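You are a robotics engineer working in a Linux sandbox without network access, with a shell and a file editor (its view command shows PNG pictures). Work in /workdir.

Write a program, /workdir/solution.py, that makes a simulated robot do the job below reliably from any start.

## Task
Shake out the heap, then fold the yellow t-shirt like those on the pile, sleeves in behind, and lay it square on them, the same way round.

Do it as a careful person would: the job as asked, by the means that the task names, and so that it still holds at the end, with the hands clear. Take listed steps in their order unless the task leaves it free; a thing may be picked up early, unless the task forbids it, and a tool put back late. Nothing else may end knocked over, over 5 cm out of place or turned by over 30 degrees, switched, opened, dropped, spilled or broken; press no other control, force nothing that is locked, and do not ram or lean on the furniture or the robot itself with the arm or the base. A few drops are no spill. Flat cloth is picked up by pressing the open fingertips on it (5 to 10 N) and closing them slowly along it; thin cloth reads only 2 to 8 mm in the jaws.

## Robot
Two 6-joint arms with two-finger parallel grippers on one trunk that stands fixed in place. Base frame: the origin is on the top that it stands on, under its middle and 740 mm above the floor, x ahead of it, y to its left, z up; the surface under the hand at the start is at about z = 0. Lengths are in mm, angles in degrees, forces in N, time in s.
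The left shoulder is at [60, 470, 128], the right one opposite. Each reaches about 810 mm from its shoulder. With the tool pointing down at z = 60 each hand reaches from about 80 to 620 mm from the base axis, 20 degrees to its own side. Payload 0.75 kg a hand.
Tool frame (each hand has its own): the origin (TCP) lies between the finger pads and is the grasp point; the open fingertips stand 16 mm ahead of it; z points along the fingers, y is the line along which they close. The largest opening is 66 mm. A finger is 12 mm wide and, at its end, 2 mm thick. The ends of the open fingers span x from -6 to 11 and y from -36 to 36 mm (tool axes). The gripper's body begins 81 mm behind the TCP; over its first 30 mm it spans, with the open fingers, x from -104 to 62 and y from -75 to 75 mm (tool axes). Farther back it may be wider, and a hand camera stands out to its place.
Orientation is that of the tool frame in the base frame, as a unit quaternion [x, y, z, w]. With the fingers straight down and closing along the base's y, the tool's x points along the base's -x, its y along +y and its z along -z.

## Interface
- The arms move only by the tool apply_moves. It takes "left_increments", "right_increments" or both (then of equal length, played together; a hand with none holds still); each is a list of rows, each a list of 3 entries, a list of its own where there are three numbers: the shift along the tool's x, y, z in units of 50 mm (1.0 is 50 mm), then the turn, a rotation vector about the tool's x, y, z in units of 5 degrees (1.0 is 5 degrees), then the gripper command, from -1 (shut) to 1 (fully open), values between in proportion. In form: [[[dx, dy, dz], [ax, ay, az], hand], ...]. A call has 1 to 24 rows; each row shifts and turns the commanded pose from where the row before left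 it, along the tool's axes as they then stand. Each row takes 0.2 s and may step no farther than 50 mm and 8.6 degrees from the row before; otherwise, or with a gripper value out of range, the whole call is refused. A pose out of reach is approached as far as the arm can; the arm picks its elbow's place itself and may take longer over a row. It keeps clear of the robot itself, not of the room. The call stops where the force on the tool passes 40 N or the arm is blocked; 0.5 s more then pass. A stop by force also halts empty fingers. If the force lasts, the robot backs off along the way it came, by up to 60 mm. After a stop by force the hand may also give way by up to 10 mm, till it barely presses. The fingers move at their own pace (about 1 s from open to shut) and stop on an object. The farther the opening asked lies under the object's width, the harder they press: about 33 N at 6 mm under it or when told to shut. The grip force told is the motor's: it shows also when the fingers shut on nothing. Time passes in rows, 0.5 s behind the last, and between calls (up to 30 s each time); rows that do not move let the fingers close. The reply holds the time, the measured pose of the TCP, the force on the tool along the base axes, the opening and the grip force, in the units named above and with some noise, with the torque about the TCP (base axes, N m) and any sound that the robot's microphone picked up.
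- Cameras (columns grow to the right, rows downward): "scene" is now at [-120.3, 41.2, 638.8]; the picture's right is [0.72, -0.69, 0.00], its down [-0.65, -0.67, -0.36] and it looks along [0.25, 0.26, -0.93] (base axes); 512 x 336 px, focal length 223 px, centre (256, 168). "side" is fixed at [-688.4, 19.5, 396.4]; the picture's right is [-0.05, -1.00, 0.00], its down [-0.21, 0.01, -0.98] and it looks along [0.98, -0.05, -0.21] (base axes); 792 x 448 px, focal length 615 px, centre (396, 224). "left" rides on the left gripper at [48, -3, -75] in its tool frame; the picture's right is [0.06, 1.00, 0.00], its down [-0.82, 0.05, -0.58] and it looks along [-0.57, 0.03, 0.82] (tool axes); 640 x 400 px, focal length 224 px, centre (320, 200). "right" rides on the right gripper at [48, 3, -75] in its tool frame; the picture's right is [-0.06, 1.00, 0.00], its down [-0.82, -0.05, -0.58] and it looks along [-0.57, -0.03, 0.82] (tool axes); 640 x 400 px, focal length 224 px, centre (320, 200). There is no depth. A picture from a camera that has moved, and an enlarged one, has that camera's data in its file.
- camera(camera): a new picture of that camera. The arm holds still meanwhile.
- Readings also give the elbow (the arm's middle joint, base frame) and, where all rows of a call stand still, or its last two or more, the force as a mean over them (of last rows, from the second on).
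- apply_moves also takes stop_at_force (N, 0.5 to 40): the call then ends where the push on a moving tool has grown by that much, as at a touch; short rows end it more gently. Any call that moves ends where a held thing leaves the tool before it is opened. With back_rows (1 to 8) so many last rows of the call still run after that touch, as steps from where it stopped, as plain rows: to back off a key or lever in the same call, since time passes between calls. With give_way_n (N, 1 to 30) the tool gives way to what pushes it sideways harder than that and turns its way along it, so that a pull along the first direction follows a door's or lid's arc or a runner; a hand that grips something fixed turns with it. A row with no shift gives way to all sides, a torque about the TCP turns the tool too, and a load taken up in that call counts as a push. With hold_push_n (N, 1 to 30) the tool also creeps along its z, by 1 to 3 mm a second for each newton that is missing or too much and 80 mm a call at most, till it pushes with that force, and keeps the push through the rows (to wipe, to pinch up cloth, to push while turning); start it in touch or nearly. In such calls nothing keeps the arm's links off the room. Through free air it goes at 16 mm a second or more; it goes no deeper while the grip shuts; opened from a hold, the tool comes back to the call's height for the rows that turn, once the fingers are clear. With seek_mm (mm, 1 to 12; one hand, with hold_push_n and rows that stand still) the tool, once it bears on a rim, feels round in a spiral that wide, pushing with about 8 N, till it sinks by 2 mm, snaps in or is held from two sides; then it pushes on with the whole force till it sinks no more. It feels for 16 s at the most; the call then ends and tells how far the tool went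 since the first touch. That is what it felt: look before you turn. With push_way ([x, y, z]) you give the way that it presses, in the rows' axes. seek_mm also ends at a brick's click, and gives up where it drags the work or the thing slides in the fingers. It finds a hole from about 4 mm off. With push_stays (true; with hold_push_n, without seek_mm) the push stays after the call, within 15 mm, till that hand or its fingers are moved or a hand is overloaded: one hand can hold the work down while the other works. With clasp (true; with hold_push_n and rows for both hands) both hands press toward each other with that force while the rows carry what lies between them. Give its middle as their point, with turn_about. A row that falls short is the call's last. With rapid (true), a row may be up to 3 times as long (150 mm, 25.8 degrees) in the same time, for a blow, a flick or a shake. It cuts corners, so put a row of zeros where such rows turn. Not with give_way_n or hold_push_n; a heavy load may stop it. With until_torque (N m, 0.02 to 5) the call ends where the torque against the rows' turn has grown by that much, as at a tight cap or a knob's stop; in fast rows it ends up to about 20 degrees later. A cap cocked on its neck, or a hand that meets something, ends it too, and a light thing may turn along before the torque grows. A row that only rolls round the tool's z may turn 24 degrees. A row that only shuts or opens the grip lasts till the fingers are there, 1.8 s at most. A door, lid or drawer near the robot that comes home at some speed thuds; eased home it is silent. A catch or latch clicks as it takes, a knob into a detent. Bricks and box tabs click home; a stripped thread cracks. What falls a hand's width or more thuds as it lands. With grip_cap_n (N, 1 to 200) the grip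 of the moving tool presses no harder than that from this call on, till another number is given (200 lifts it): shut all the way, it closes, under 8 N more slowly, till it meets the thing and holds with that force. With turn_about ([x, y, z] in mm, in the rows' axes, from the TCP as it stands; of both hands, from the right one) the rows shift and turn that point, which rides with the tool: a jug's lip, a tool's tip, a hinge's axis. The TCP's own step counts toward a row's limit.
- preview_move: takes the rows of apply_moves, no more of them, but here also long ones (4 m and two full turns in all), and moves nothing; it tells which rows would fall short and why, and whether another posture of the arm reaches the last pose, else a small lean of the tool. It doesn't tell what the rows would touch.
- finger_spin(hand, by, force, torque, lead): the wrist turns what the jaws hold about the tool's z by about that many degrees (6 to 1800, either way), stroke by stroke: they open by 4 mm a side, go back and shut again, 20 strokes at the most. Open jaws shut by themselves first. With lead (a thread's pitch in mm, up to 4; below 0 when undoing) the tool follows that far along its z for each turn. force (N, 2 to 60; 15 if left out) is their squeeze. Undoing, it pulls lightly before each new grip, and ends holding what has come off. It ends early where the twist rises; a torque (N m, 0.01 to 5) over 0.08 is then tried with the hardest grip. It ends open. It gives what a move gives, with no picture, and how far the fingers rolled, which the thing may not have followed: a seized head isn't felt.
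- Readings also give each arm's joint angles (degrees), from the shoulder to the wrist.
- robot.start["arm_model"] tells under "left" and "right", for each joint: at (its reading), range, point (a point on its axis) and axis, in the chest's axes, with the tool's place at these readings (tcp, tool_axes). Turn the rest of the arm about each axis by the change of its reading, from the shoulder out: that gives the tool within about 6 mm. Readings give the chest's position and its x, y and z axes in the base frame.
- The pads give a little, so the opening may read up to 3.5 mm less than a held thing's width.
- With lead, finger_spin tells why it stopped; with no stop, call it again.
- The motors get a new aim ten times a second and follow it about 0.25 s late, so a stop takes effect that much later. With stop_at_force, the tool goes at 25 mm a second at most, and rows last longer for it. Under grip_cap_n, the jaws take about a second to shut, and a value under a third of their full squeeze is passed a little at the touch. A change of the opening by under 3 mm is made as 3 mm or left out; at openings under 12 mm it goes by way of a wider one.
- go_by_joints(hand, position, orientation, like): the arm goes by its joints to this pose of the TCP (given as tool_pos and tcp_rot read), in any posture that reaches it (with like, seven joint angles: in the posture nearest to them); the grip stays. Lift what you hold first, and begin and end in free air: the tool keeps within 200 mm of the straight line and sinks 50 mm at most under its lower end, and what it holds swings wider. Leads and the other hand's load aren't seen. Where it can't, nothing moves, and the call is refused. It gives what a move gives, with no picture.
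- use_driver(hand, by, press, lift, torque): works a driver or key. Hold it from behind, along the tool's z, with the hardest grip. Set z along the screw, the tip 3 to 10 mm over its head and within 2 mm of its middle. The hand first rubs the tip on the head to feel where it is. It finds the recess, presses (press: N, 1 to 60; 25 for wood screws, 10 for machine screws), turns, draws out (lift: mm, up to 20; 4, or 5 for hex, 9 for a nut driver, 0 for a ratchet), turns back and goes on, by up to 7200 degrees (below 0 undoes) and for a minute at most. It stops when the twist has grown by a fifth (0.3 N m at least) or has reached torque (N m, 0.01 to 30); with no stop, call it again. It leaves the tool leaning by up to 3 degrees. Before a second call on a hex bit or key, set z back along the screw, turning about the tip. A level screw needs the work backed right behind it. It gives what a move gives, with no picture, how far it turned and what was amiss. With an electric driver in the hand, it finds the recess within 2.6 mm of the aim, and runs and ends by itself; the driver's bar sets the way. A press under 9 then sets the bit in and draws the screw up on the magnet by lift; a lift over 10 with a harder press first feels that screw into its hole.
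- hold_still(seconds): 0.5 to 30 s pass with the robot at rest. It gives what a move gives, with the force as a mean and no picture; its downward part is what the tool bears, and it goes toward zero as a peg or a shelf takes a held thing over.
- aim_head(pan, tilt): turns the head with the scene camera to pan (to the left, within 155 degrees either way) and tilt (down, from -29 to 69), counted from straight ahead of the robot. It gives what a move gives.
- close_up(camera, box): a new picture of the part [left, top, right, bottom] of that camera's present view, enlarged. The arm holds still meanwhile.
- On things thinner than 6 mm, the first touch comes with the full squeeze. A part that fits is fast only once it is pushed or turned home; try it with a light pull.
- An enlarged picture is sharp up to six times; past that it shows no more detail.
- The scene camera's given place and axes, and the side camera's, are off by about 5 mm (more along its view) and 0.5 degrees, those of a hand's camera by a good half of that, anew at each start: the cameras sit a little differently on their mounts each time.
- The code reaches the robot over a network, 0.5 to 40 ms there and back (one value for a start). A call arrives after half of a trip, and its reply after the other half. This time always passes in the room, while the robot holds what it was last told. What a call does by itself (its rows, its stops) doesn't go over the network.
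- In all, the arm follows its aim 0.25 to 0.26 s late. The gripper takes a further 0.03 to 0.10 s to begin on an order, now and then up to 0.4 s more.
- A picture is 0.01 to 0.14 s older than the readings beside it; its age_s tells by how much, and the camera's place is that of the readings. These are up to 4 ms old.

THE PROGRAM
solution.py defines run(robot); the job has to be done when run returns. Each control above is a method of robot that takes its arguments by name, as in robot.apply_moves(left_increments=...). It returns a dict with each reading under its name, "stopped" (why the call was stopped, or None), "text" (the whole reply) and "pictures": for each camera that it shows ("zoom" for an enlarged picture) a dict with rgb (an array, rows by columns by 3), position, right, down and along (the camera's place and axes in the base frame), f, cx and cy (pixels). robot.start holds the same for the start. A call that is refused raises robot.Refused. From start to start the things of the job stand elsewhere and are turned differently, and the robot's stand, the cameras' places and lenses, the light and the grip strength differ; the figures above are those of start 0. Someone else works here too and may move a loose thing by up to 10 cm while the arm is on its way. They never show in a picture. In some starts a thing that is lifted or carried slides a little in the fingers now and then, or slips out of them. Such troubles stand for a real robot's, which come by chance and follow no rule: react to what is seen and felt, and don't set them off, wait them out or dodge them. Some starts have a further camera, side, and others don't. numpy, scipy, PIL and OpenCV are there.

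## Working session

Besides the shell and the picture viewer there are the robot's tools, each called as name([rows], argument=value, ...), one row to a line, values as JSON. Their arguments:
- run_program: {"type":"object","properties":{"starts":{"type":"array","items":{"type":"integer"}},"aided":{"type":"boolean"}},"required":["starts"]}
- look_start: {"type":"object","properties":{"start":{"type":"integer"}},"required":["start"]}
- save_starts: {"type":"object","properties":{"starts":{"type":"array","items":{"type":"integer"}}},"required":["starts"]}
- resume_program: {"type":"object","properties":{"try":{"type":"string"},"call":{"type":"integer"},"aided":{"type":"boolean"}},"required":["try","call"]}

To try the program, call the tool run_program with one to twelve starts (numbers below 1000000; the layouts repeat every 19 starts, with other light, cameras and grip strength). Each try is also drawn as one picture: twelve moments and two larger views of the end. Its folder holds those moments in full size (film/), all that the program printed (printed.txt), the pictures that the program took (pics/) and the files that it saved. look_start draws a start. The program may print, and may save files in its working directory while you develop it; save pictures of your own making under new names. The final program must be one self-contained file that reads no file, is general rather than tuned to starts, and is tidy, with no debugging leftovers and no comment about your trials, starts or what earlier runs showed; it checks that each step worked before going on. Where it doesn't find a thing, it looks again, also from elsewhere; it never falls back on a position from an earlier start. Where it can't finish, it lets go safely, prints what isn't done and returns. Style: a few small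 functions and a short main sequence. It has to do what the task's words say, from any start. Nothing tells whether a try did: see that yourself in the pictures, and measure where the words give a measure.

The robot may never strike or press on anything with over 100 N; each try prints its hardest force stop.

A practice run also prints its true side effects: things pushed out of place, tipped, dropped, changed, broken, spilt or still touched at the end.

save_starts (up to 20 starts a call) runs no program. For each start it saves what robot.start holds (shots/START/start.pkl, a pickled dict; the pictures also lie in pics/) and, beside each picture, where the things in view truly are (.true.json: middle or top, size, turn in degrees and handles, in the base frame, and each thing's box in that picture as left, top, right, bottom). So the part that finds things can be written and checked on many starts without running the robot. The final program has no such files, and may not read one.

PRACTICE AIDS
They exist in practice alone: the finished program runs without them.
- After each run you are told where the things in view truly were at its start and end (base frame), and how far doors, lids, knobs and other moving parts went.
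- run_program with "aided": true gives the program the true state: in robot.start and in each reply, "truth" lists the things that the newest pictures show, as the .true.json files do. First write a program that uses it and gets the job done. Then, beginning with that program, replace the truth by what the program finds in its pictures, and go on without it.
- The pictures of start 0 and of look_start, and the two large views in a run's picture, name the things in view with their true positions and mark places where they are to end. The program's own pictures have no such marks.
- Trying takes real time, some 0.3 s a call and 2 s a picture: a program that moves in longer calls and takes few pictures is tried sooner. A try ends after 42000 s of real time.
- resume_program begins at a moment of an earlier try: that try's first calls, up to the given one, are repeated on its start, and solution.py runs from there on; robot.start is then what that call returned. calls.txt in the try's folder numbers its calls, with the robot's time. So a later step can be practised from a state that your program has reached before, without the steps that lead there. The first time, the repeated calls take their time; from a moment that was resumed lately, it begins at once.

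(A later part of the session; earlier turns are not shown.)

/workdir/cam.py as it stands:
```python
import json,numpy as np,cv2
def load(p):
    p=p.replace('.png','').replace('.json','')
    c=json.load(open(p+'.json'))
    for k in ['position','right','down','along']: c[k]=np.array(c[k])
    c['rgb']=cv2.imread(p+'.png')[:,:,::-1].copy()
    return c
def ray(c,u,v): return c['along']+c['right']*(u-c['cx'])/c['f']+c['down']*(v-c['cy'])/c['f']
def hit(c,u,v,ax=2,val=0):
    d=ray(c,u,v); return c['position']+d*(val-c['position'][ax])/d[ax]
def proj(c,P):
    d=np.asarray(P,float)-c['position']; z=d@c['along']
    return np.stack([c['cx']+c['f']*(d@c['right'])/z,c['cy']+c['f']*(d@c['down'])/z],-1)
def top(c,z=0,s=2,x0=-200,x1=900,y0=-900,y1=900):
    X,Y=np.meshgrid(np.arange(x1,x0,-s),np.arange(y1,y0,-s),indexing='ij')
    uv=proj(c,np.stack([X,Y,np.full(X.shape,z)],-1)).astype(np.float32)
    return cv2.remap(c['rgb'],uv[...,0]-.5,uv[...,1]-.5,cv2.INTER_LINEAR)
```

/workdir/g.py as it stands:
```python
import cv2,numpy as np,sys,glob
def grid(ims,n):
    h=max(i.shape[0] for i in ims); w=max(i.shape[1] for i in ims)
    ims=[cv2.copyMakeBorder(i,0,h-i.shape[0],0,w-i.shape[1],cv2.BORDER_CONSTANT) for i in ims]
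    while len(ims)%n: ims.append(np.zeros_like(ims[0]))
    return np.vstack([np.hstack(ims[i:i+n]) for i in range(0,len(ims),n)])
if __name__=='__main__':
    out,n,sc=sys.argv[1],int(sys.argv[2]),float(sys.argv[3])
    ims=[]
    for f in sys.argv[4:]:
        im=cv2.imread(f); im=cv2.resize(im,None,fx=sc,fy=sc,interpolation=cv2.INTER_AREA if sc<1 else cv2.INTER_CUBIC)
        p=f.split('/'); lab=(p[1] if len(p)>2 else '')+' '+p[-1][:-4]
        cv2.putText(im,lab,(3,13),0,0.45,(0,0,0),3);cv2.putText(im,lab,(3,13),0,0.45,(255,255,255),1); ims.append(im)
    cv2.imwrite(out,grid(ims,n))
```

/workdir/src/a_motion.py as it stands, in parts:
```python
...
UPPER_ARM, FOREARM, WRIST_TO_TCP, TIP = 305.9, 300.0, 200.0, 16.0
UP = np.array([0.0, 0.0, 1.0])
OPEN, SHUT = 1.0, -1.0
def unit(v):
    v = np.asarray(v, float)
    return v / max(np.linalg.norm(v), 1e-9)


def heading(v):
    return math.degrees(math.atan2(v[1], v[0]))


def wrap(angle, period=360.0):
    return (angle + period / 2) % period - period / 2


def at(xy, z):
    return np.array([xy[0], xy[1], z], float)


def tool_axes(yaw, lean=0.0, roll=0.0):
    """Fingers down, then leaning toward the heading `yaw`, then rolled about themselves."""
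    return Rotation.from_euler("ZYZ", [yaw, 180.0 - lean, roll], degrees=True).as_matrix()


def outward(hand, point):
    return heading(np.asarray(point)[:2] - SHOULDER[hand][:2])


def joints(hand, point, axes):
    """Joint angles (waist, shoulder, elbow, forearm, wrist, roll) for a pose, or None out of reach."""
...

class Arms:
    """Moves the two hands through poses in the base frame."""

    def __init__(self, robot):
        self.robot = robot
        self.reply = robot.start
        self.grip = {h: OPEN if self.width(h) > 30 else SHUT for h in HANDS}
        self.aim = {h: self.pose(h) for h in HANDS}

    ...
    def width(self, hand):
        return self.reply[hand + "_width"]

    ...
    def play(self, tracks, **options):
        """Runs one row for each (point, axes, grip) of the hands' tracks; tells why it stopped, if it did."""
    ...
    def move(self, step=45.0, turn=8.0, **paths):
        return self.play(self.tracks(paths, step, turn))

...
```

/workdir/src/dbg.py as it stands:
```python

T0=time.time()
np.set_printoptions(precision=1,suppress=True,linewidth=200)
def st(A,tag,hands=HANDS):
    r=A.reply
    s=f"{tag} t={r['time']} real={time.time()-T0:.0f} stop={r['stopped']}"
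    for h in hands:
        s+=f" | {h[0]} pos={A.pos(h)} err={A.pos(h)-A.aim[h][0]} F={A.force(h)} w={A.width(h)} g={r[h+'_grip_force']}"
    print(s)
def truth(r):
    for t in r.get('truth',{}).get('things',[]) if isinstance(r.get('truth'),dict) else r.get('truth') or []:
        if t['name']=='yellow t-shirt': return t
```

```bash
cd /workdir; cat > src/b_vision.py <<'E'


CELL = 2.0
GRID = np.stack(np.meshgrid(np.arange(740, -80, -CELL), np.arange(620, -560, -CELL), indexing="ij"), -1)


def project(picture, points):
    d = np.asarray(points, float) - picture["position"]
    depth = np.maximum(d @ picture["along"], 1.0)
    return np.stack([picture["cx"] + picture["f"] * (d @ picture["right"]) / depth,
                     picture["cy"] + picture["f"] * (d @ picture["down"]) / depth], -1)


def rays(picture, pixels):
    u, v = np.asarray(pixels, float).T
    return (picture["along"] + np.multiply.outer((u - picture["cx"]) / picture["f"], picture["right"])
            + np.multiply.outer((v - picture["cy"]) / picture["f"], picture["down"]))


def from_above(pictures, z):
    """The pictures drawn on the level plane at height z; later ones cover earlier ones."""
    points = np.dstack([GRID, np.full(GRID.shape[:2], float(z))])
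    plan = np.zeros(points.shape, np.uint8)
    for picture in pictures:
        uv = (project(picture, points) - 0.5).astype(np.float32)
        cv2.remap(picture["rgb"], uv, None, cv2.INTER_LINEAR, plan, cv2.BORDER_TRANSPARENT)
    return plan


def yellowness(rgb):
    rgb = cv2.GaussianBlur(rgb.astype(np.float32), (0, 0), 0.8)
    warm = (rgb[..., 0] + rgb[..., 1]) / 2
    return (warm - rgb[..., 2]) / np.maximum(warm, 90.0)


def yellow(rgb, table):
    return ndimage.binary_opening(yellowness(rgb) > 0.29 + 0.6 * table, iterations=1)


def blobs(mask, least=2500.0):
    labels, count = ndimage.label(mask)
    found = [labels == k for k in range(1, count + 1)]
    return sorted((b for b in found if b.sum() * CELL**2 >= least), key=lambda b: -b.sum())
E
cat > e.py <<'E'
def shot(robot,tag,cams=('scene','side')):
    t=None
    for c in cams: t=truth(robot.camera(camera=c)) or t
    print(tag, t and {k:t[k] for k in ('own_corners','neck','lies_open')}); return t
def tip(robot,table,pile,e,d):
    r=robot.camera(camera='scene'); pic=r['pictures']['scene']
    m=yellow(from_above([pic],5),table)&~pile
    P=GRID[blobs(m)[0]]
    s=(P-e[:2])@d; P=P[s<0]
    k=P[np.argmax(np.linalg.norm(P-e[:2],axis=1))]
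    near=P[np.linalg.norm(P-k,axis=1)<45]; inw=unit(near.mean(0)-k)
    uv=project(pic,at(k,0)); robot.close_up(camera='scene',box=[int(uv[0]-70),int(uv[1]-70),int(uv[0]+70),int(uv[1]+22)])
    print('tip',k,inw,truth(r)['own_corners'])
    return k+inw*20,inw
def pinch(A,h,p,inw,V,robot):
    yaw=outward(h,p)
    roll=-wrap(heading(inw)+(90 if V['along'] else 0)-yaw,180)
    R=tool_axes(yaw,0,roll)
    lean=0
    while joints(h,at(p,16),R) is None or joints(h,at(p,80),R) is None:
        lean+=5; R=tool_axes(yaw,lean,roll)
    print('lean',lean,'roll',roll)
    p=at(p,0)-R[:,2]*TIP
    A.grip[h]=0.4
    if V['hold']:
        A.move(**{h:[(p+UP*70,R),(p+UP*25,R),(p+UP*2,R)]}); st(A,'down',[h])
        A.play({h:[(*A.aim[h],g) for g in [.4,.4,.4,.2,0,-.2,-.4,-1,-1,-1]]},hold_push_n=7); st(A,'pinch',[h])
        print(A.reply['text'][-300:])
    else:
        A.move(**{h:[(p+UP*70,R),(p+UP*25,R),(p+UP*5,R),(p-UP*10,R)]}); st(A,'down',[h])
        A.play({h:[(p-UP*(10+.2*i),R,SHUT) for i in (1,2,3,4)]}); st(A,'pinch',[h])
    robot.camera(camera=h)
    return p
def run(robot):
    A=Arms(robot)
    n=int(round(robot.start['head pan, tilt'][0]*10))
    V=dict(hold=n%2,along=n//2%2); print(V)
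    robot.aim_head(pan=5,tilt=55)
    pic=robot.camera(camera='scene')['pictures']['scene']
    plan=from_above([pic],20); table=float(np.median(yellowness(plan)[50:200,100:500]))
    B=blobs(yellow(plan,table))[:2]; B.sort(key=lambda b:GRID[b][:,1].mean())
    pile=ndimage.binary_dilation(B[0],iterations=10)
    p=GRID[blobs(yellow(from_above([pic],60),table)&~pile)[0]].mean(0); print('heap',p)
    R=tool_axes(outward('left',p))
    A.move(left=[(at(p,200),R),(at(p,75),R)],right=[((300,-200,200),tool_axes(50,0))]*2); st(A,'down',['left'])
    A.play({'left':[(at(p,75-i),R,SHUT) for i in (1,2,3,4)]}); st(A,'shut',['left'])
    q=np.array([210,70,480.]); R=tool_axes(outward('left',q),40)
    A.move(left=[(at(p,250),None),(q,R)]); st(A,'up',['left'])
    t=shot(robot,'hang',('scene',))
    low=min(c[2] for c in t['own_corners'])
    e=np.array([480,110,max(60,480-low-200)]); 
    A.move(left=[(q-UP*(low-10),None),(e,tool_axes(outward('left',e),10))]); st(A,'laid',['left'])
    p,inw=tip(robot,table,pile,e,unit(e[:2]-q[:2]))
    p=pinch(A,'right',p,inw,V,robot)
    A.grip['left']=OPEN
    q=np.array([230,20,690.]); R=tool_axes(outward('right',q),85)
    park=((280,330,220),tool_axes(-30,0))
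    A.move(left=[(e+UP*2,None),(e+UP*4,None),(e+UP*90,None),park],right=[(p+UP*15,None),(p+UP*40,None),(p+UP*100,None),(q,R)]); st(A,'up2',['right'])
    shot(robot,'hang2')
    A.play({'right':[(q+UP*z,R,SHUT) for z in (-100,0,-100,0,0)]},rapid=True); st(A,'shake',['right'])
    t=shot(robot,'shaken')
    low=min(c[2] for c in t['own_corners']); L=690-low; print('length',L)
    if A.width('right')<0.8: return
    e=np.array([490,30,L-170]); 
    A.move(right=[(q-UP*(low-10),None),(e,tool_axes(outward('right',e),80))]); st(A,'laid',['right'])
    p,inw=tip(robot,table,pile,e,unit(e[:2]-q[:2]))
    p=pinch(A,'left',p,inw,V,robot)
    D=L-25
    def both(x,z,lean):
        a,b=np.array([x,-110+D,z]),np.array([x,-110,z])
        return (a,tool_axes(outward('left',a),lean)),(b,tool_axes(outward('right',b),lean))
    a,b=both(300,450,40)
    A.move(left=[(p+UP*80,None),a],right=[(e,None),b]); st(A,'spread')
    shot(robot,'spread')
    W=[both(260,370,30),both(560,60,20)]
    A.move(left=[w[0] for w in W],right=[w[1] for w in W]); st(A,'down')
    shot(robot,'down')
    robot.close_up(camera='scene',box=[120,80,360,240])
E
cat src/a_motion.py src/b_vision.py src/dbg.py e.py > solution.py
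cat > mock.py <<'E'
"""kinematic dry run of solution.py: no cloth, pictures from a folder"""
import pickle,sys,numpy as np,importlib.util,json
from scipy.spatial.transform import Rotation as Ro
from cam import load
spec=importlib.util.spec_from_file_location('sol','solution.py'); S=importlib.util.module_from_spec(spec); spec.loader.exec_module(S)
class Robot:
    class Refused(Exception): pass
    def __init__(s,pics):
        s.start=pickle.load(open('shots/0/start.pkl','rb')); s.start['truth']=json.load(open('shots/0/pics/000_scene.true.json'))['things']
        s.r=dict(s.start); s.pics=pics; s.k=0
    def apply_moves(s,**k):
        s.r=dict(s.r)
        for h in ('left','right'):
            rows=k.get(h+'_increments')
            if not rows: continue
            p=np.array(s.r[h+'_tool_pos']); R=Ro.from_quat(s.r[h+'_tcp_rot']); m=3 if k.get('rapid') else 1
            for d,a,g in rows:
                assert np.linalg.norm(d)<=m and np.linalg.norm(a)*5<=8.6*m and -1<=g<=1,(d,a,g)
                p=p+R.apply(np.array(d)*50); R=R*Ro.from_rotvec(np.array(a)*5,degrees=True)
                q=S.joints(h,p,R.as_matrix())
                if q is None or q[1]>70 or q[4]>126 or q[4]<-105 or abs(q[5])>170 or abs(q[3])>60: print('  !!',h,p,q)
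            s.r[h+'_tool_pos']=list(p); s.r[h+'_tcp_rot']=list(R.as_quat()); s.r[h+'_width']=max(3,33*(g+1)); n=len(rows)
        s.r['time']=round(s.r['time']+.5+.2*n,1)
        return s.r
    def aim_head(s,**k): return s.r
    def hold_still(s,**k): return s.r
    def camera(s,camera):
        s.last=load(s.pics[min(s.k,len(s.pics)-1)]); s.k+=camera=='scene'
        return dict(s.r,pictures={camera:s.last})
    def close_up(s,camera,box): return dict(s.r,pictures={'zoom':s.last})
if __name__=='__main__': S.run(Robot(sys.argv[1:]))
E
python3 mock.py runs/002_start0/pics/002_scene runs/004_start0/pics/014_scene | cut -c1-150
```

```text
{'hold': 1, 'along': 0}
heap [114.3 155.2]
down t=3.3 real=0 stop=None | l pos=[114.3 155.2  75. ] err=[-0.  0.  0.] F=[-0.5 -0.1  0. ] w=66.0 g=0.1
shut t=4.6 real=0 stop=None | l pos=[114.3 155.2  71. ] err=[-0.  0.  0.] F=[-0.5 -0.1  0. ] w=3 g=0.1
up t=7.1 real=0 stop=None | l pos=[210.  70. 480.] err=[-0. -0.  0.] F=[-0.5 -0.1  0. ] w=3 g=0.1
hang {'own_corners': [[56.0, 166.0, 3.0], [141.0, 183.0, 20.0], [145.0, 61.0, 1.0], [75.0, 239.0, 1.0]], 'neck': [221.0, 114.0, 3.0], 'lies_open': 0.1
  !! left [446.2 105.  305.2] None
  !! left [480. 110. 279.] None
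laid t=9.4 real=0 stop=None | l pos=[480. 110. 279.] err=[-0. -0.  0.] F=[-0.5 -0.1  0. ] w=3 g=0.1
tip [258. 186.] [ 0.9 -0.4] [[56.0, 166.0, 3.0], [141.0, 183.0, 20.0], [145.0, 61.0, 1.0], [75.0, 239.0, 1.0]]
lean 30 roll -82.122114838393
down t=13.1 real=0 stop=None | r pos=[273.4 169.5  15.9] err=[ 0.  0. -0.] F=[-0.6  0.5  0.6] w=46.199999999999996 g=0.2
pinch t=15.6 real=0 stop=None | r pos=[273.4 169.5  15.9] err=[ 0.  0. -0.] F=[-0.6  0.5  0.6] w=3 g=0.2
right_wrist_torque: [0.02, 0.03, 0.0]
right_width: 66.0
right_grip_force: 0.2
right_joint angles: [0.0, -3.8, 0.0, 99.0, 0.1, 85.4, 0.1]
right_elbow: [99.1, -470.0, 431.1]
chest position: [-0.1, -0.1, 128.1]
chest axes: [[1.0, 0.0, 0.0], [0.0, 1.0, 0.0], [0.0, 0.0, 1.0]]
head pan, tilt: [46.1, 68.8]
  !! left [480. 110. 281.] None
  !! left [480. 110. 283.] None
  !! left [480. 110. 326.] None
  !! left [480. 110. 369.] None
  !! left [465.7 125.7 358.4] None
  !! left [451.4 141.4 347.7] None
  !! left [437.1 157.1 337.1] None
  !! right [239.3  52.  566.5] None
  !! right [236.2  41.4 607.7] None
  !! right [233.1  30.7 648.8] None
  !! right [230.  20. 690.] None
up2 t=19.7 real=0 stop=None | r pos=[230.  20. 690.] err=[ 0. -0.  0.] F=[-0.6  0.5  0.6] w=3 g=0.2
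hang2 {'own_corners': [[56.0, 166.0, 3.0], [141.0, 183.0, 20.0], [145.0, 61.0, 1.0], [75.0, 239.0, 1.0]], 'neck': [221.0, 114.0, 3.0], 'lies_open': 0.
  !! right [230.  20. 690.] None
  !! right [230.  20. 690.] None
  !! right [230.  20. 690.] None
shake t=21.2 real=0 stop=None | r pos=[230.  20. 690.] err=[-0. -0.  0.] F=[-0.6  0.5  0.6] w=3 g=0.2
shaken {'own_corners': [[56.0, 166.0, 3.0], [141.0, 183.0, 20.0], [145.0, 61.0, 1.0], [75.0, 239.0, 1.0]], 'neck': [221.0, 114.0, 3.0], 'lies_open': 0
length 689.0
  !! right [230.  20. 699.] None
  !! right [262.5  21.2 676.5] None
  !! right [295.   22.5 654. ] None
  !! right [327.5  23.7 631.5] None
  !! right [360.  25. 609.] None
  !! right [392.5  26.3 586.5] None
  !! right [425.   27.5 564. ] None
  !! right [457.5  28.8 541.5] None
  !! right [490.  30. 519.] None
laid t=23.5 real=0 stop=None | r pos=[490.  30. 519.] err=[0. 0. 0.] F=[-0.6  0.5  0.6] w=3 g=0.2
tip [260. 190.] [ 0.8 -0.5] [[56.0, 166.0, 3.0], [141.0, 183.0, 20.0], [145.0, 61.0, 1.0], [75.0, 239.0, 1.0]]
lean 0 roll -21.060387495504955
down t=25.4 real=0 stop=None | l pos=[276.9 179.3  18. ] err=[-0. -0.  0.] F=[-0.5 -0.1  0. ] w=46.199999999999996 g=0.1
pinch t=27.9 real=0 stop=None | l pos=[276.9 179.3  18. ] err=[-0. -0.  0.] F=[-0.5 -0.1  0. ] w=3 g=0.1
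right_wrist_torque: [0.02, 0.03, 0.0]
right_width: 66.0
right_grip_force: 0.2
right_joint angles: [0.0, -3.8, 0.0, 99.0, 0.1, 85.4, 0.1]
right_elbow: [99.1, -470.0, 431.1]
chest position: [-0.1, -0.1, 128.1]
chest axes: [[1.0, 0.0, 0.0], [0.0, 1.0, 0.0], [0.0, 0.0, 1.0]]
head pan, tilt: [46.1, 68.8]
  !! right [490.  30. 519.] None
  !! right [490.  30. 519.] None
  !! right [474.2  18.3 513.2] None
  !! right [458.3   6.7 507.5] None
  !! right [442.5  -5.  501.8] None
spread t=31.2 real=0 stop=None | l pos=[300. 554. 450.] err=[ 0. -0.  0.] F=[-0.5 -0.1  0. ] w=3 g=0.1 | r pos=[ 300. -110.  450.] err=[0. 0. 0.] F=[-
spread {'own_corners': [[56.0, 166.0, 3.0], [141.0, 183.0, 20.0], [145.0, 61.0, 1.0], [75.0, 239.0, 1.0]], 'neck': [221.0, 114.0, 3.0], 'lies_open': 0
down t=34.1 real=0 stop=None | l pos=[560. 554.  60.] err=[ 0. -0.  0.] F=[-0.5 -0.1  0. ] w=3 g=0.1 | r pos=[ 560. -110.   60.] err=[0. 0. 0.] F=[-0.
down {'own_corners': [[56.0, 166.0, 3.0], [141.0, 183.0, 20.0], [145.0, 61.0, 1.0], [75.0, 239.0, 1.0]], 'neck': [221.0, 114.0, 3.0], 'lies_open': 0.1
```

```bash
cd /workdir; python3 - <<'E'
s=open('src/a_motion.py').read()
s=s.replace('''class Arms:''','''def reachable(hand, point, axes):
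    q = joints(hand, point, axes)
    return q is not None and -60 < q[1] < 66 and 33 < q[2] < 165 and -100 < q[4] < 121 and abs(q[5]) < 168


def reach(hand, point, lean=0.0, roll=0.0):
    """The pose at a point with the fingers leaning outward no more than the arm needs."""
    while lean < 125 and not reachable(hand, point, tool_axes(outward(hand, point), lean)):
        lean += 2.5
    return np.array(point, float), tool_axes(outward(hand, point), lean, roll)


class Arms:''')
open('src/a_motion.py','w').write(s)
e=open('e.py').read()
e=e[:e.index("    q=np.array([210,70,480.])")]+'''    q=np.array([230,120,450.])
    A.move(left=[(at(p,250),None),reach('left',q,30)]); st(A,'up',['left'])
    t=shot(robot,'hang',('scene',))
    low=min(c[2] for c in t['own_corners'])
    e=np.array([480,330,50]); 
    A.move(left=[(q-UP*(low-10),None),reach('left',e)]); st(A,'laid',['left'])
    p,inw=tip(robot,table,pile,e,unit(e[:2]-q[:2]))
    A.grip['left']=OPEN
    A.move(left=[(e+UP*2,None),(e+UP*4,None),(e+UP*70,None)])
    p=pinch(A,'left',p,inw,V,robot)
    q=np.array([240,150,720.]); R=reach('left',q,60)[1]
    A.move(left=[(p+UP*20,None),(p+UP*100,None),(q,R)]); st(A,'up2',['left'])
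    shot(robot,'hang2')
    A.play({'left':[(q+UP*z,R,SHUT) for z in (-100,0,-100,0,0)]},rapid=True); st(A,'shake',['left'])
    t=shot(robot,'shaken')
    low=min(c[2] for c in t['own_corners']); L=720-low; print('length',L)
    if A.width('left')<0.8: return
    L=min(L,620)
    e=np.array([340,380,L-250]); q=np.array([260,20,L+5])
    A.move(left=[reach('left',q,60),reach('left',e,30)]); st(A,'laid',['left'])
    p,inw=tip(robot,table,pile,e,unit(e[:2]-q[:2]))
    p=pinch(A,'right',p,inw,V,robot)
    D=L-25
    def both(x,z,lean):
        return reach('left',[x,-110+D,z],lean),reach('right',[x,-110,z],lean)
    a,b=both(300,450,40)
    A.move(right=[(p+UP*80,None),b],left=[(e,None),a]); st(A,'spread')
    shot(robot,'spread')
    W=[both(260,370,30),both(560,60,20)]
    A.move(left=[w[0] for w in W],right=[w[1] for w in W]); st(A,'down')
    shot(robot,'down')
    robot.close_up(camera='scene',box=[120,80,360,240])
'''
e=e.replace("joints(h,at(p,16),R) is None or joints(h,at(p,80),R) is None","not(reachable(h,at(p,6),R) and reachable(h,at(p,90),R))")
open('e.py','w').write(e)
E
cat src/a_motion.py src/b_vision.py src/dbg.py e.py > solution.py; python3 mock.py runs/002_start0/pics/002_scene runs/004_start0/pics/014_scene | grep -E '!!|Error|stop'| cut -c1-100
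```

```text
Still running in the background as job /tmp/bash_jobs.1000/d3933478a2f7 (pid 1536).
```

```bash
cd /workdir; kill -- -$(cat /tmp/bash_jobs.1000/d3933478a2f7/pid); sed -i 's/while not(reachable(h,at(p,6),R)/while lean<50 and not(reachable(h,at(p,6),R)/' e.py; sed -i 's/-60 < q\[1\] < 66 and 33 < q\[2\]/-60 < q[1] < 68.5 and 30 < q[2]/' src/a_motion.py
cat src/a_motion.py src/b_vision.py src/dbg.py e.py > solution.py; timeout 60 python3 mock.py runs/002_start0/pics/002_scene runs/004_start0/pics/014_scene | grep -E '!!|Error|stop|lean'| cut -c1-100
timeout 100 python3 - <<'E'
from solution import *
for lean in range(0,91,10):
    o=[]
    for z in (-8,30,80):
        R=tool_axes(0,lean)
        ok=[r for r in range(100,820,5) if reachable('left',np.array([60+r,470,z])-R[:,2]*16,R)]
        o.append((min(ok),max(ok)))
    print(lean,o)
E
```

```text
down t=3.3 real=0 stop=None | l pos=[114.3 155.2  75. ] err=[-0.  0.  0.] F=[-0.5 -0.1  0. ] w=66.0 
shut t=4.6 real=0 stop=None | l pos=[114.3 155.2  71. ] err=[-0.  0.  0.] F=[-0.5 -0.1  0. ] w=3 g=0
up t=7.1 real=0 stop=None | l pos=[230. 120. 450.] err=[-0.  0.  0.] F=[-0.5 -0.1  0. ] w=3 g=0.1
laid t=10.2 real=0 stop=None | l pos=[480. 330.  50.] err=[-0.  0.  0.] F=[-0.5 -0.1  0. ] w=3 g=0.1
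lean 0 roll 56.38998889030228
down t=15.0 real=0 stop=None | l pos=[304.3  78.2  18. ] err=[-0.  0.  0.] F=[-0.5 -0.1  0. ] w=46.1
pinch t=17.5 real=0 stop=None | l pos=[304.3  78.2  18. ] err=[-0.  0.  0.] F=[-0.5 -0.1  0. ] w=3 g
up2 t=21.4 real=0 stop=None | l pos=[240. 150. 720.] err=[-0. -0. -0.] F=[-0.5 -0.1  0. ] w=3 g=0.1
shake t=22.9 real=0 stop=None | l pos=[240. 150. 720.] err=[-0. -0. -0.] F=[-0.5 -0.1  0. ] w=3 g=0.
laid t=26.2 real=0 stop=None | l pos=[340. 380. 370.] err=[-0.  0. -0.] F=[-0.5 -0.1  0. ] w=3 g=0.1
lean 50 roll 38.19516873398413
  !! right [486.3  28.3 140.1] None
  !! right [512.9  60.9 131.6] None
  !! right [539.5  93.5 123. ] None
  !! right [566.1 126.1 114.5] None
  !! right [592.7 158.7 105.9] None
  !! right [619.3 191.4  97.4] None
  !! right [645.9 224.   88.8] None
  !! right [672.5 256.6  80.3] None
  !! right [672.5 256.6  57.8] None
  !! right [672.5 256.6  35.3] None
  !! right [672.5 256.6  12.3] None
down t=30.1 real=0 stop=None | r pos=[672.5 256.6  12.3] err=[ 0.  0. -0.] F=[-0.6  0.5  0.6] w=46.1
  !! right [672.5 256.6  12.3] None
  !! right [672.5 256.6  12.3] None
  !! right [672.5 256.6  12.3] None
  !! right [672.5 256.6  12.3] None
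  !! right [672.5 256.6  12.3] None
  !! right [672.5 256.6  12.3] None
  !! right [672.5 256.6  12.3] None
  !! right [672.5 256.6  12.3] None
  !! right [672.5 256.6  12.3] None
  !! right [672.5 256.6  12.3] None
pinch t=32.6 real=0 stop=None | r pos=[672.5 256.6  12.3] err=[ 0.  0. -0.] F=[-0.6  0.5  0.6] w=3 g
  !! right [672.5 256.6  51.3] None
  !! right [672.5 256.6  90.3] None
  !! right [647.7 232.1 114.3] None
  !! right [622.8 207.7 138.2] None
  !! right [598.  183.3 162.2] None
  !! right [573.2 158.8 186.2] None
  !! right [548.3 134.4 210.2] None
  !! right [523.5 109.9 234.2] None
  !! right [498.7  85.5 258.2] None
  !! right [473.8  61.1 282.1] None
spread t=36.5 real=0 stop=None | l pos=[300. 485. 450.] err=[-0.  0. -0.] F=[-0.5 -0.1  0. ] w=3 g=0
down t=39.4 real=0 stop=None | l pos=[560. 485.  60.] err=[0. 0. 0.] F=[-0.5 -0.1  0. ] w=3 g=0.1 | 
0 [(115, 590), (100, 585), (100, 570)]
10 [(155, 630), (115, 620), (110, 610)]
20 [(195, 665), (165, 660), (145, 650)]
30 [(240, 700), (215, 695), (175, 685)]
40 [(275, 735), (260, 730), (215, 720)]
50 [(305, 760), (300, 760), (270, 755)]
60 [(325, 775), (325, 780), (315, 780)]
70 [(330, 780), (340, 790), (340, 800)]
80 [(355, 770), (340, 790), (355, 805)]
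90 [(425, 745), (400, 775), (350, 795)]
```

```bash
cd /workdir; sed -i 's/s=(P-e\[:2\])@d; P=P\[s<0\]/s=(P-e[:2])@d; P=P[s<s.min()+40]/' e.py; cat src/a_motion.py src/b_vision.py src/dbg.py e.py > solution.py; sed -i 's/^def run(robot):/def run(robot):\n    try: main(robot)\n    finally: print(" "*2500)\ndef main(robot):/' solution.py; timeout 60 python3 mock.py runs/002_start0/pics/002_scene runs/004_start0/pics/014_scene | grep -E '!!|Error|lean'| cut -c1-100 | head
```

```text
lean 0 roll 52.108798627729584
lean 10 roll 2.026714187740936
```

run_program(starts=[0,1,2,3,4,5,6,7,8,9,11,17], aided=true)

```text
start 0: the program ran to its end; ended at 44 s after 32 calls; force stops 0; side effects: class tee is still touched; picture: runs/005_start0/film.png
truly, at the start (base frame, mm): yellow t-shirt middle [129.0, 162.0, 36.0], its own corners (two of the hem, then the upper outer ends) [[56.0, 166.0, 3.0], [141.0, 183.0, 20.0], [145.0, 61.0, 1.0], [75.0, 239.0, 1.0]], the middle of its top edge [221.0, 114.0, 3.0], 17% lying open; folded yellow t-shirt middle [76.0, -247.0, 31.0], turned -95.0 degrees; folded yellow t-shirt middle [85.0, -249.0, 10.0], turned -97.0 degrees
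truly, at the end (base frame, mm): yellow t-shirt middle [516.0, 105.0, 24.0], its own corners (two of the hem, then the upper outer ends) [[549.0, -96.0, 56.0], [534.0, -81.0, 38.0], [588.0, 256.0, 21.0], [582.0, 239.0, 55.0]], the middle of its top edge [393.0, 255.0, 29.0], 30% lying open

start 1: the program ran to its end; ended at 43 s after 32 calls; force stops 0; side effects: class tee is still touched; picture: runs/005_start1/film.png
truly, at the start (base frame, mm): yellow t-shirt middle [79.0, 212.0, 36.0], its own corners (two of the hem, then the upper outer ends) [[6.0, 216.0, 3.0], [91.0, 233.0, 20.0], [95.0, 111.0, 1.0], [25.0, 289.0, 1.0]], the middle of its top edge [171.0, 164.0, 3.0], 17% lying open; folded yellow t-shirt middle [97.0, -203.0, 31.0], turned -73.0 degrees; folded yellow t-shirt middle [106.0, -190.0, 10.0], turned -76.0 degrees
truly, at the end (base frame, mm): yellow t-shirt middle [469.0, 148.0, 18.0], its own corners (two of the hem, then the upper outer ends) [[287.0, 319.0, 2.0], [298.0, -8.0, 2.0], [550.0, -121.0, 50.0], [576.0, 388.0, 45.0]], the middle of its top edge [554.0, 143.0, 4.0], 65% lying open

start 2: the program ran to its end; ended at 49 s after 32 calls; force stops 0; side effects: class tee is still touched; picture: runs/005_start2/film.png
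truly, at the start (base frame, mm): yellow t-shirt middle [129.0, 162.0, 36.0], its own corners (two of the hem, then the upper outer ends) [[56.0, 166.0, 3.0], [141.0, 183.0, 20.0], [145.0, 61.0, 1.0], [75.0, 239.0, 1.0]], the middle of its top edge [221.0, 114.0, 3.0], 17% lying open; folded yellow t-shirt middle [236.0, -209.0, 31.0], turned -103.0 degrees; folded yellow t-shirt middle [246.0, -212.0, 10.0], turned -105.0 degrees
truly, at the end (base frame, mm): yellow t-shirt middle [467.0, 155.0, 13.0], its own corners (two of the hem, then the upper outer ends) [[312.0, 328.0, 2.0], [299.0, 11.0, 2.0], [557.0, -107.0, 40.0], [545.0, 379.0, 34.0]], the middle of its top edge [491.0, 141.0, 6.0], 65% lying open; folded yellow t-shirt middle [246.0, -212.0, 10.0], turned -105.0 degrees; folded yellow t-shirt middle [236.0, -209.0, 31.0], turned -103.0 degrees

start 3: the program ran to its end; ended at 43 s after 32 calls; force stops 0; side effects: class tee is still touched; picture: runs/005_start3/film.png
truly, at the start (base frame, mm): yellow t-shirt middle [129.0, 162.0, 36.0], its own corners (two of the hem, then the upper outer ends) [[56.0, 166.0, 3.0], [141.0, 183.0, 20.0], [145.0, 61.0, 1.0], [75.0, 239.0, 1.0]], the middle of its top edge [221.0, 114.0, 3.0], 17% lying open; folded yellow t-shirt middle [105.0, -199.0, 31.0], turned -101.0 degrees; folded yellow t-shirt middle [114.0, -203.0, 10.0], turned -103.0 degrees
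truly, at the end (base frame, mm): yellow t-shirt middle [524.0, 190.0, 25.0], its own corners (two of the hem, then the upper outer ends) [[390.0, 121.0, 9.0], [550.0, -113.0, 49.0], [404.0, 137.0, 1.0], [584.0, 403.0, 43.0]], the middle of its top edge [540.0, 376.0, 1.0], 31% lying open; skull plinth middle [367.0, -35.0, -308.0], turned -90.0 degrees; layer board middle [365.0, -230.0, -316.0], turned -90.0 degrees
truly, parts that move: brown card box right front ear turns from 90 (shut) to 0 (open) degrees: -0 at the start, -0 to -0 on the way, -0 at the end; brown card box front wall turns from 90 (shut) to 0 (open) degrees: -0 at the start, -0 to -0 on the way, -0 at the end; brown card box wall top turns from 90 (shut) to 0 (open) degrees: -0 at the start, -0 to -0 on the way, -0 at the end; brown card box inner wall turns from 90 (shut) to 0 (open) degrees: 0 at the start, 0 to 0 on the way, 0 at the end

start 4: the program ran to its end; ended at 47 s after 32 calls; force stops 0; side effects: class tee is still touched; picture: runs/005_start4/film.png
truly, at the start (base frame, mm): yellow t-shirt middle [121.0, 148.0, 36.0], its own corners (two of the hem, then the upper outer ends) [[194.0, 144.0, 3.0], [109.0, 127.0, 20.0], [105.0, 249.0, 1.0], [175.0, 71.0, 1.0]], the middle of its top edge [29.0, 196.0, 3.0], 17% lying open; folded yellow t-shirt middle [161.0, -214.0, 31.0], turned -104.0 degrees; folded yellow t-shirt middle [171.0, -216.0, 10.0], turned -107.0 degrees
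truly, at the end (base frame, mm): yellow t-shirt middle [483.0, 161.0, 16.0], its own corners (two of the hem, then the upper outer ends) [[356.0, 108.0, 13.0], [536.0, -117.0, 36.0], [284.0, 45.0, 10.0], [566.0, 409.0, 42.0]], the middle of its top edge [379.0, 309.0, 2.0], 55% lying open; folded yellow t-shirt middle [171.0, -216.0, 10.0], turned -107.0 degrees; folded yellow t-shirt middle [161.0, -214.0, 31.0], turned -104.0 degrees

start 5: the program ran to its end; ended at 46 s after 32 calls; force stops 0; side effects: class tee is still touched; picture: runs/005_start5/film.png
truly, at the start (base frame, mm): yellow t-shirt middle [129.0, 162.0, 36.0], its own corners (two of the hem, then the upper outer ends) [[56.0, 166.0, 3.0], [141.0, 183.0, 20.0], [145.0, 61.0, 1.0], [75.0, 239.0, 1.0]], the middle of its top edge [221.0, 114.0, 3.0], 17% lying open; folded yellow t-shirt middle [178.0, -237.0, 31.0], turned -83.0 degrees; folded yellow t-shirt middle [190.0, -228.0, 10.0], turned -86.0 degrees
truly, at the end (base frame, mm): yellow t-shirt middle [459.0, 183.0, 17.0], its own corners (two of the hem, then the upper outer ends) [[236.0, 356.0, 2.0], [315.0, 50.0, 2.0], [552.0, -99.0, 32.0], [588.0, 388.0, 53.0]], the middle of its top edge [503.0, 162.0, 16.0], 66% lying open; folded yellow t-shirt middle [190.0, -228.0, 10.0], turned -86.0 degrees; folded yellow t-shirt middle [178.0, -237.0, 31.0], turned -83.0 degrees

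start 6: the program ran to its end; ended at 52 s after 32 calls; force stops 0; side effects: class tee is still touched; picture: runs/005_start6/film.png
truly, at the start (base frame, mm): yellow t-shirt middle [121.0, 148.0, 36.0], its own corners (two of the hem, then the upper outer ends) [[194.0, 144.0, 3.0], [109.0, 127.0, 20.0], [105.0, 249.0, 1.0], [175.0, 71.0, 1.0]], the middle of its top edge [29.0, 196.0, 3.0], 17% lying open; folded yellow t-shirt middle [124.0, -218.0, 31.0], turned -101.0 degrees; folded yellow t-shirt middle [133.0, -222.0, 10.0], turned -103.0 degrees
truly, at the end (base frame, mm): yellow t-shirt middle [477.0, 126.0, 11.0], its own corners (two of the hem, then the upper outer ends) [[353.0, 104.0, 6.0], [534.0, -95.0, 21.0], [297.0, -20.0, 13.0], [577.0, 401.0, 50.0]], the middle of its top edge [367.0, 251.0, 2.0], 58% lying open; folded yellow t-shirt middle [133.0, -222.0, 10.0], turned -103.0 degrees; folded yellow t-shirt middle [124.0, -218.0, 31.0], turned -101.0 degrees

start 7: the program ran to its end; ended at 43 s after 32 calls; force stops 0; side effects: class tee is still touched; picture: runs/005_start7/film.png
truly, at the start (base frame, mm): yellow t-shirt middle [121.0, 148.0, 36.0], its own corners (two of the hem, then the upper outer ends) [[194.0, 144.0, 3.0], [109.0, 127.0, 20.0], [105.0, 249.0, 1.0], [175.0, 71.0, 1.0]], the middle of its top edge [29.0, 196.0, 3.0], 17% lying open; folded yellow t-shirt middle [134.0, -231.0, 31.0], turned -116.0 degrees; folded yellow t-shirt middle [144.0, -226.0, 10.0], turned -118.0 degrees
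truly, at the end (base frame, mm): yellow t-shirt middle [522.0, 141.0, 18.0], its own corners (two of the hem, then the upper outer ends) [[393.0, 90.0, 10.0], [549.0, -105.0, 38.0], [398.0, 4.0, 1.0], [541.0, 385.0, 31.0]], the middle of its top edge [444.0, 277.0, 2.0], 43% lying open; folded yellow t-shirt middle [144.0, -226.0, 10.0], turned -118.0 degrees; folded yellow t-shirt middle [134.0, -231.0, 31.0], turned -116.0 degrees; layer board middle [365.0, -230.0, -316.0], turned -90.0 degrees

start 8: the program ran to its end; ended at 40 s after 32 calls; force stops 0; side effects: class tee is still touched; picture: runs/005_start8/film.png
truly, at the start (base frame, mm): yellow t-shirt middle [121.0, 148.0, 36.0], its own corners (two of the hem, then the upper outer ends) [[194.0, 144.0, 3.0], [109.0, 127.0, 20.0], [105.0, 249.0, 1.0], [175.0, 71.0, 1.0]], the middle of its top edge [29.0, 196.0, 3.0], 17% lying open; folded yellow t-shirt middle [179.0, -234.0, 31.0], turned -79.0 degrees; folded yellow t-shirt middle [190.0, -221.0, 10.0], turned -81.0 degrees
truly, at the end (base frame, mm): yellow t-shirt middle [483.0, 156.0, 12.0], its own corners (two of the hem, then the upper outer ends) [[339.0, 68.0, 6.0], [546.0, -118.0, 34.0], [286.0, 80.0, 6.0], [537.0, 348.0, 29.0]], the middle of its top edge [424.0, 328.0, 2.0], 54% lying open; cheek layer middle [453.0, -171.0, -303.0], turned -90.0 degrees; brown card box right back ear middle [468.0, 340.0, -318.0], turned to 0.0 degrees (shut 90.0, open 0.0); folded yellow t-shirt middle [190.0, -221.0, 10.0], turned -81.0 degrees; brown card box back wall middle [469.0, 455.0, -318.0], turned to -0.0 degrees (shut 90.0, open 0.0); folded yellow t-shirt middle [179.0, -234.0, 31.0], turned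 -79.0 degrees; forehead layer middle [479.0, 219.0, -303.0], turned -90.0 degrees; skull plinth middle [367.0, -35.0, -308.0], turned -90.0 degrees; upper teeth layer middle [449.0, -289.0, -303.0], turned -90.0 degrees; brown card box right side middle [368.0, 340.0, -318.0], turned to 0.0 degrees (shut 90.0, open 0.0); brown card box middle [368.0, 455.0, -318.0], turned -90.0 degrees; lower teeth layer middle [451.0, 101.0, -303.0], turned -90.0 degrees; brown card box left back ear middle [468.0, 570.0, -318.0], turned to 0.0 degrees (shut 90.0, open 0.0); layer board middle [365.0, -230.0, -316.0], turned -90.0 degrees; crown layer middle [358.0, 219.0, -297.0], turned -90.0 degrees
truly, parts that move: brown card box right back ear turns from 90 (shut) to 0 (open) degrees: 0 at the start, 0 to 0 on the way, 0 at the end; brown card box right side turns from 90 (shut) to 0 (open) degrees: 0 at the start, 0 to 0 on the way, 0 at the end; brown card box back wall turns from 90 (shut) to 0 (open) degrees: -0 at the start, -0 to -0 on the way, -0 at the end; brown card box right front ear turns from 90 (shut) to 0 (open) degrees: -0 at the start, -0 to -0 on the way, -0 at the end; brown card box left back ear turns from 90 (shut) to 0 (open) degrees: 0 at the start, 0 to 0 on the way, 0 at the end; brown card box front wall turns from 90 (shut) to 0 (open) degrees: -0 at the start, -0 to -0 on the way, -0 at the end

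start 9: the program ran to its end; ended at 42 s after 32 calls; force stops 0; side effects: class tee is still touched; picture: runs/005_start9/film.png
truly, at the start (base frame, mm): yellow t-shirt middle [121.0, 148.0, 36.0], its own corners (two of the hem, then the upper outer ends) [[194.0, 144.0, 3.0], [109.0, 127.0, 20.0], [105.0, 249.0, 1.0], [175.0, 71.0, 1.0]], the middle of its top edge [29.0, 196.0, 3.0], 17% lying open; folded yellow t-shirt middle [183.0, -229.0, 31.0], turned -95.0 degrees; folded yellow t-shirt middle [192.0, -230.0, 10.0], turned -97.0 degrees
truly, at the end (base frame, mm): yellow t-shirt middle [484.0, 167.0, 17.0], its own corners (two of the hem, then the upper outer ends) [[354.0, 91.0, 17.0], [545.0, -116.0, 45.0], [287.0, 66.0, 8.0], [583.0, 364.0, 27.0]], the middle of its top edge [392.0, 326.0, 2.0], 53% lying open; folded yellow t-shirt middle [192.0, -230.0, 10.0], turned -97.0 degrees; folded yellow t-shirt middle [183.0, -229.0, 31.0], turned -95.0 degrees

start 11: the program ran to its end; ended at 45 s after 32 calls; force stops 0; side effects: class tee is still touched; picture: runs/005_start11/film.png
truly, at the start (base frame, mm): yellow t-shirt middle [71.0, 198.0, 36.0], its own corners (two of the hem, then the upper outer ends) [[144.0, 194.0, 3.0], [59.0, 177.0, 20.0], [55.0, 299.0, 1.0], [125.0, 121.0, 1.0]], the middle of its top edge [-21.0, 246.0, 3.0], 17% lying open
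truly, at the end (base frame, mm): yellow t-shirt middle [475.0, 156.0, 15.0], its own corners (two of the hem, then the upper outer ends) [[365.0, 111.0, 16.0], [530.0, -108.0, 38.0], [267.0, 28.0, 9.0], [582.0, 400.0, 45.0]], the middle of its top edge [359.0, 298.0, 2.0], 59% lying open

start 17: the program crashed; ended at 3 s after 4 calls; force stops 0; side effects: none; picture: runs/005_start17/film.png
truly, at the start (base frame, mm): yellow t-shirt middle [129.0, 112.0, 36.0], its own corners (two of the hem, then the upper outer ends) [[56.0, 116.0, 3.0], [141.0, 133.0, 20.0], [145.0, 11.0, 1.0], [75.0, 189.0, 1.0]], the middle of its top edge [221.0, 64.0, 3.0], 17% lying open; folded yellow t-shirt middle [188.0, -246.0, 31.0], turned -62.0 degrees; folded yellow t-shirt middle [188.0, -244.0, 10.0], turned -62.0 degrees
truly, at the end (base frame, mm): yellow t-shirt middle [129.0, 112.0, 36.0], its own corners (two of the hem, then the upper outer ends) [[56.0, 116.0, 3.0], [141.0, 133.0, 20.0], [145.0, 11.0, 1.0], [75.0, 189.0, 1.0]], the middle of its top edge [221.0, 64.0, 3.0], 17% lying open; folded yellow t-shirt middle [188.0, -246.0, 31.0], turned -62.0 degrees; folded yellow t-shirt middle [188.0, -244.0, 10.0], turned -62.0 degrees
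                                                                                                                                                                                                                                                                                                                                                                                                                                                                                                                                                                                                                                                                                                                                                                                                                                                                                                                                                                                                                                                                                                                                                                                                                                                                                                                                                                                                                                                                                                                                                                                                                                 
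Traceback (most recent call last):
  File "solution.py", line 225, in run
    try: main(robot)
         ~~~~^^^^^^^
  File "solution.py", line 239, in main
    A.play({'left':[(at(p,75-i),R,SHUT) for i in (1,2,3,4)]}); st(A,'shut',['left'])
    ~~~~~~^^^^^^^^^^^^^^^^^^^^^^^^^^^^^^^^^^^^^^^^^^^^^^^^^^^
  File "solution.py", line 108, in play
    self.reply = self.robot.apply_moves(**rows, **options)
                 ~~~~~~~~~~~~~~~~~~~~~~^^^^^^^^^^^^^^^^^^^
Refused: row 1 steps farther than a row can; nothing moved
```

```bash
cd /workdir; head -5 runs/005_start17/printed.txt | cut -c1-300; for s in 0 1 2 3 4 5 6 7 8 9 11; do echo "== $s $(head -1 runs/005_start$s/printed.txt) $(grep length runs/005_start$s/printed.txt)"; grep -E '^(pinch|shake )' runs/005_start$s/printed.txt | sed 's/stop=None | //' ; done; python3 g.py v/a.png 4 0.95 $(for s in 0 1 2 3 4 5 6 7 8 9 11; do ls runs/005_start$s/pics/*zoom.png | tail -1; done)
```

```text
{'hold': 1, 'along': 0}
heap [124.6 107. ]
down t=3.1 real=6 stop=stopped in row 6 (left hand): the arm was blocked; the commanded pose is now the measured one | l pos=[229.1 322.9 251.8] err=[0. 0. 0.] F=[5.4 1.1 4.6] w=66.0 g=0.1
                                                                                                                                                                                                                                                                                                            
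Traceback (most recent call last):
== 0 {'hold': 1, 'along': 0} length 391.0
pinch t=21.4 real=405 l pos=[288.7 154.1  20.4] err=[ 2.5 -1.8  2.4] F=[ 0.2  2.3 10.5] w=4.6 g=33.4
shake t=28.1 real=613 l pos=[237.2 153.8 715.1] err=[-2.8  3.8 -4.9] F=[ -2.6   6.2 -17.6] w=4.2 g=33.3
pinch t=38.4 real=952 r pos=[292.8  84.1  26.3] err=[0.3 0.7 8.5] F=[-5.2 -9.5  6.9] w=10.1 g=31.0
== 1 {'hold': 1, 'along': 0} length 540.0
pinch t=21.0 real=394 l pos=[308.3 125.   18.1] err=[ 2.6 -0.7  0.1] F=[-1.   1.3 12.1] w=3.0 g=32.7
shake t=27.3 real=545 l pos=[235.8 153.  711.4] err=[-4.2  3.  -8.6] F=[ -2.5   5.7 -18.3] w=3.0 g=32.7
pinch t=37.3 real=801 r pos=[216.6  46.3  16.3] err=[-0.6  2.6 -1.7] F=[-3.1  0.4  8.6] w=3.2 g=33.1
== 2 {'hold': 1, 'along': 1} length 524.0
pinch t=24.0 real=515 l pos=[297.9 131.5  18.3] err=[ 2.1 -3.6  0.3] F=[ 1.5 -2.6 11.8] w=5.9 g=4.3
shake t=30.4 real=668 l pos=[234.5 151.4 711.5] err=[-5.5  1.4 -8.5] F=[ -3.4   6.  -17.6] w=3.1 g=32.9
pinch t=42.9 real=983 r pos=[349.2  43.5  15.9] err=[ 2.9  3.3 -2. ] F=[ -8.6 -13.3   7.1] w=3.1 g=32.9
== 3 {'hold': 0, 'along': 0} length 543.0
pinch t=20.0 real=387 l pos=[269.2 173.9  18.3] err=[ 1.9 -5.  13.1] F=[-3.5  4.3 20.4] w=8.1 g=4.5
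shake t=27.2 real=588 l pos=[235.5 154.4 716.6] err=[-4.5  4.4 -3.4] F=[ -3.3   4.3 -18.4] w=3.5 g=28.6
pinch t=36.4 real=819 r pos=[218.7 103.   20.1] err=[-1.4  5.4 15. ] F=[ -6.6 -11.1  10.9] w=3.8 g=29.2
== 4 {'hold': 1, 'along': 0} length 553.0
pinch t=24.6 real=531 l pos=[374.5 130.3  19.7] err=[ 3.4 -3.   1.7] F=[ 0.3 -2.3 11.7] w=6.9 g=4.6
shake t=31.1 real=685 l pos=[236.9 149.  713.8] err=[-3.1 -1.  -6.2] F=[ -2.1   4.9 -15.8] w=5.6 g=2.7
pinch t=41.4 real=908 r pos=[221.1  18.7  15.6] err=[-0.6  2.5 -2.4] F=[-0.5  2.7  9.9] w=4.0 g=20.3
== 5 {'hold': 1, 'along': 0} length 552.0
pinch t=20.2 real=410 l pos=[323.8 123.3  18.3] err=[ 3.8 -2.3  0.3] F=[ 1.3 -3.6 10.3] w=4.2 g=25.1
shake t=26.7 real=559 l pos=[236.3 145.6 711.7] err=[-3.7 -4.4 -8.3] F=[ -1.4   6.  -18. ] w=3.8 g=25.3
pinch t=40.5 real=872 r pos=[332.6  60.9  22.3] err=[1.3 1.4 4.5] F=[-0.8  2.6 12.4] w=1.9 g=24.8
== 6 {'hold': 1, 'along': 1} length 548.0
pinch t=23.0 real=513 l pos=[319.7 117.7  20.9] err=[7.3 0.6 2.9] F=[0.1 3.8 9.7] w=2.1 g=5.4
shake t=29.5 real=651 l pos=[236.1 150.7 717.4] err=[-3.9  0.7 -2.6] F=[ -2.9   5.5 -19.1] w=2.1 g=5.0
pinch t=45.2 real=940 r pos=[214.1  27.7  19.3] err=[5.5 3.7 1.3] F=[1.  4.1 9.7] w=4.5 g=4.8
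== 7 {'hold': 1, 'along': 1} length 524.0
pinch t=19.7 real=433 l pos=[343.4 133.8  19.2] err=[7.6 2.4 1.2] F=[ 0.9  2.  10.5] w=3.5 g=32.5
shake t=26.2 real=606 l pos=[238.8 151.  709.3] err=[ -1.2   1.  -10.7] F=[ -4.5   4.3 -15.6] w=3.2 g=33.3
pinch t=36.8 real=869 r pos=[298.9  25.3  19.5] err=[ 5.5 -0.4  1.5] F=[ 4.3  7.5 10.3] w=4.1 g=33.2
== 8 {'hold': 1, 'along': 1} length 516.0
pinch t=18.4 real=413 l pos=[391.8 128.9  21.5] err=[8.7 1.6 3.5] F=[0.4 3.6 8.3] w=3.8 g=27.9
shake t=25.2 real=574 l pos=[240.2 144.8 718.7] err=[ 0.2 -5.2 -1.3] F=[ -1.4   5.6 -17.5] w=3.5 g=27.4
pinch t=34.4 real=792 r pos=[307.3  -6.4  18.3] err=[2.3 1.8 0.3] F=[-1.7 -2.6  6.8] w=4.0 g=28.4
== 9 {'hold': 0, 'along': 0} length 537.0
pinch t=20.4 real=386 l pos=[346.8 131.5  19.9] err=[ 6.4 -4.4 14.7] F=[-0.8  1.1 20.8] w=3.8 g=25.8
shake t=27.3 real=569 l pos=[233.5 150.8 720.2] err=[-6.5  0.8  0.2] F=[ -3.9   5.7 -18.1] w=3.7 g=25.9
pinch t=36.0 real=782 r pos=[247.6   3.5  14.2] err=[9.  0.6 9. ] F=[-0.4 -6.8 10.7] w=3.4 g=25.8
== 11 {'hold': 1, 'along': 0} length 544.0
pinch t=21.9 real=507 l pos=[331.5 146.9  18.3] err=[ 1.9 -1.8  0.3] F=[-1.7  1.2 11.5] w=4.2 g=32.7
shake t=28.7 real=720 l pos=[238.9 151.2 715.2] err=[-1.1  1.2 -4.8] F=[ -3.3   4.8 -17.4] w=3.8 g=33.3
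pinch t=38.9 real=975 r pos=[215.9  60.3  12.7] err=[ 6.  -1.6 -5.3] F=[ 3.1  8.7 12.6] w=4.5 g=33.0
```

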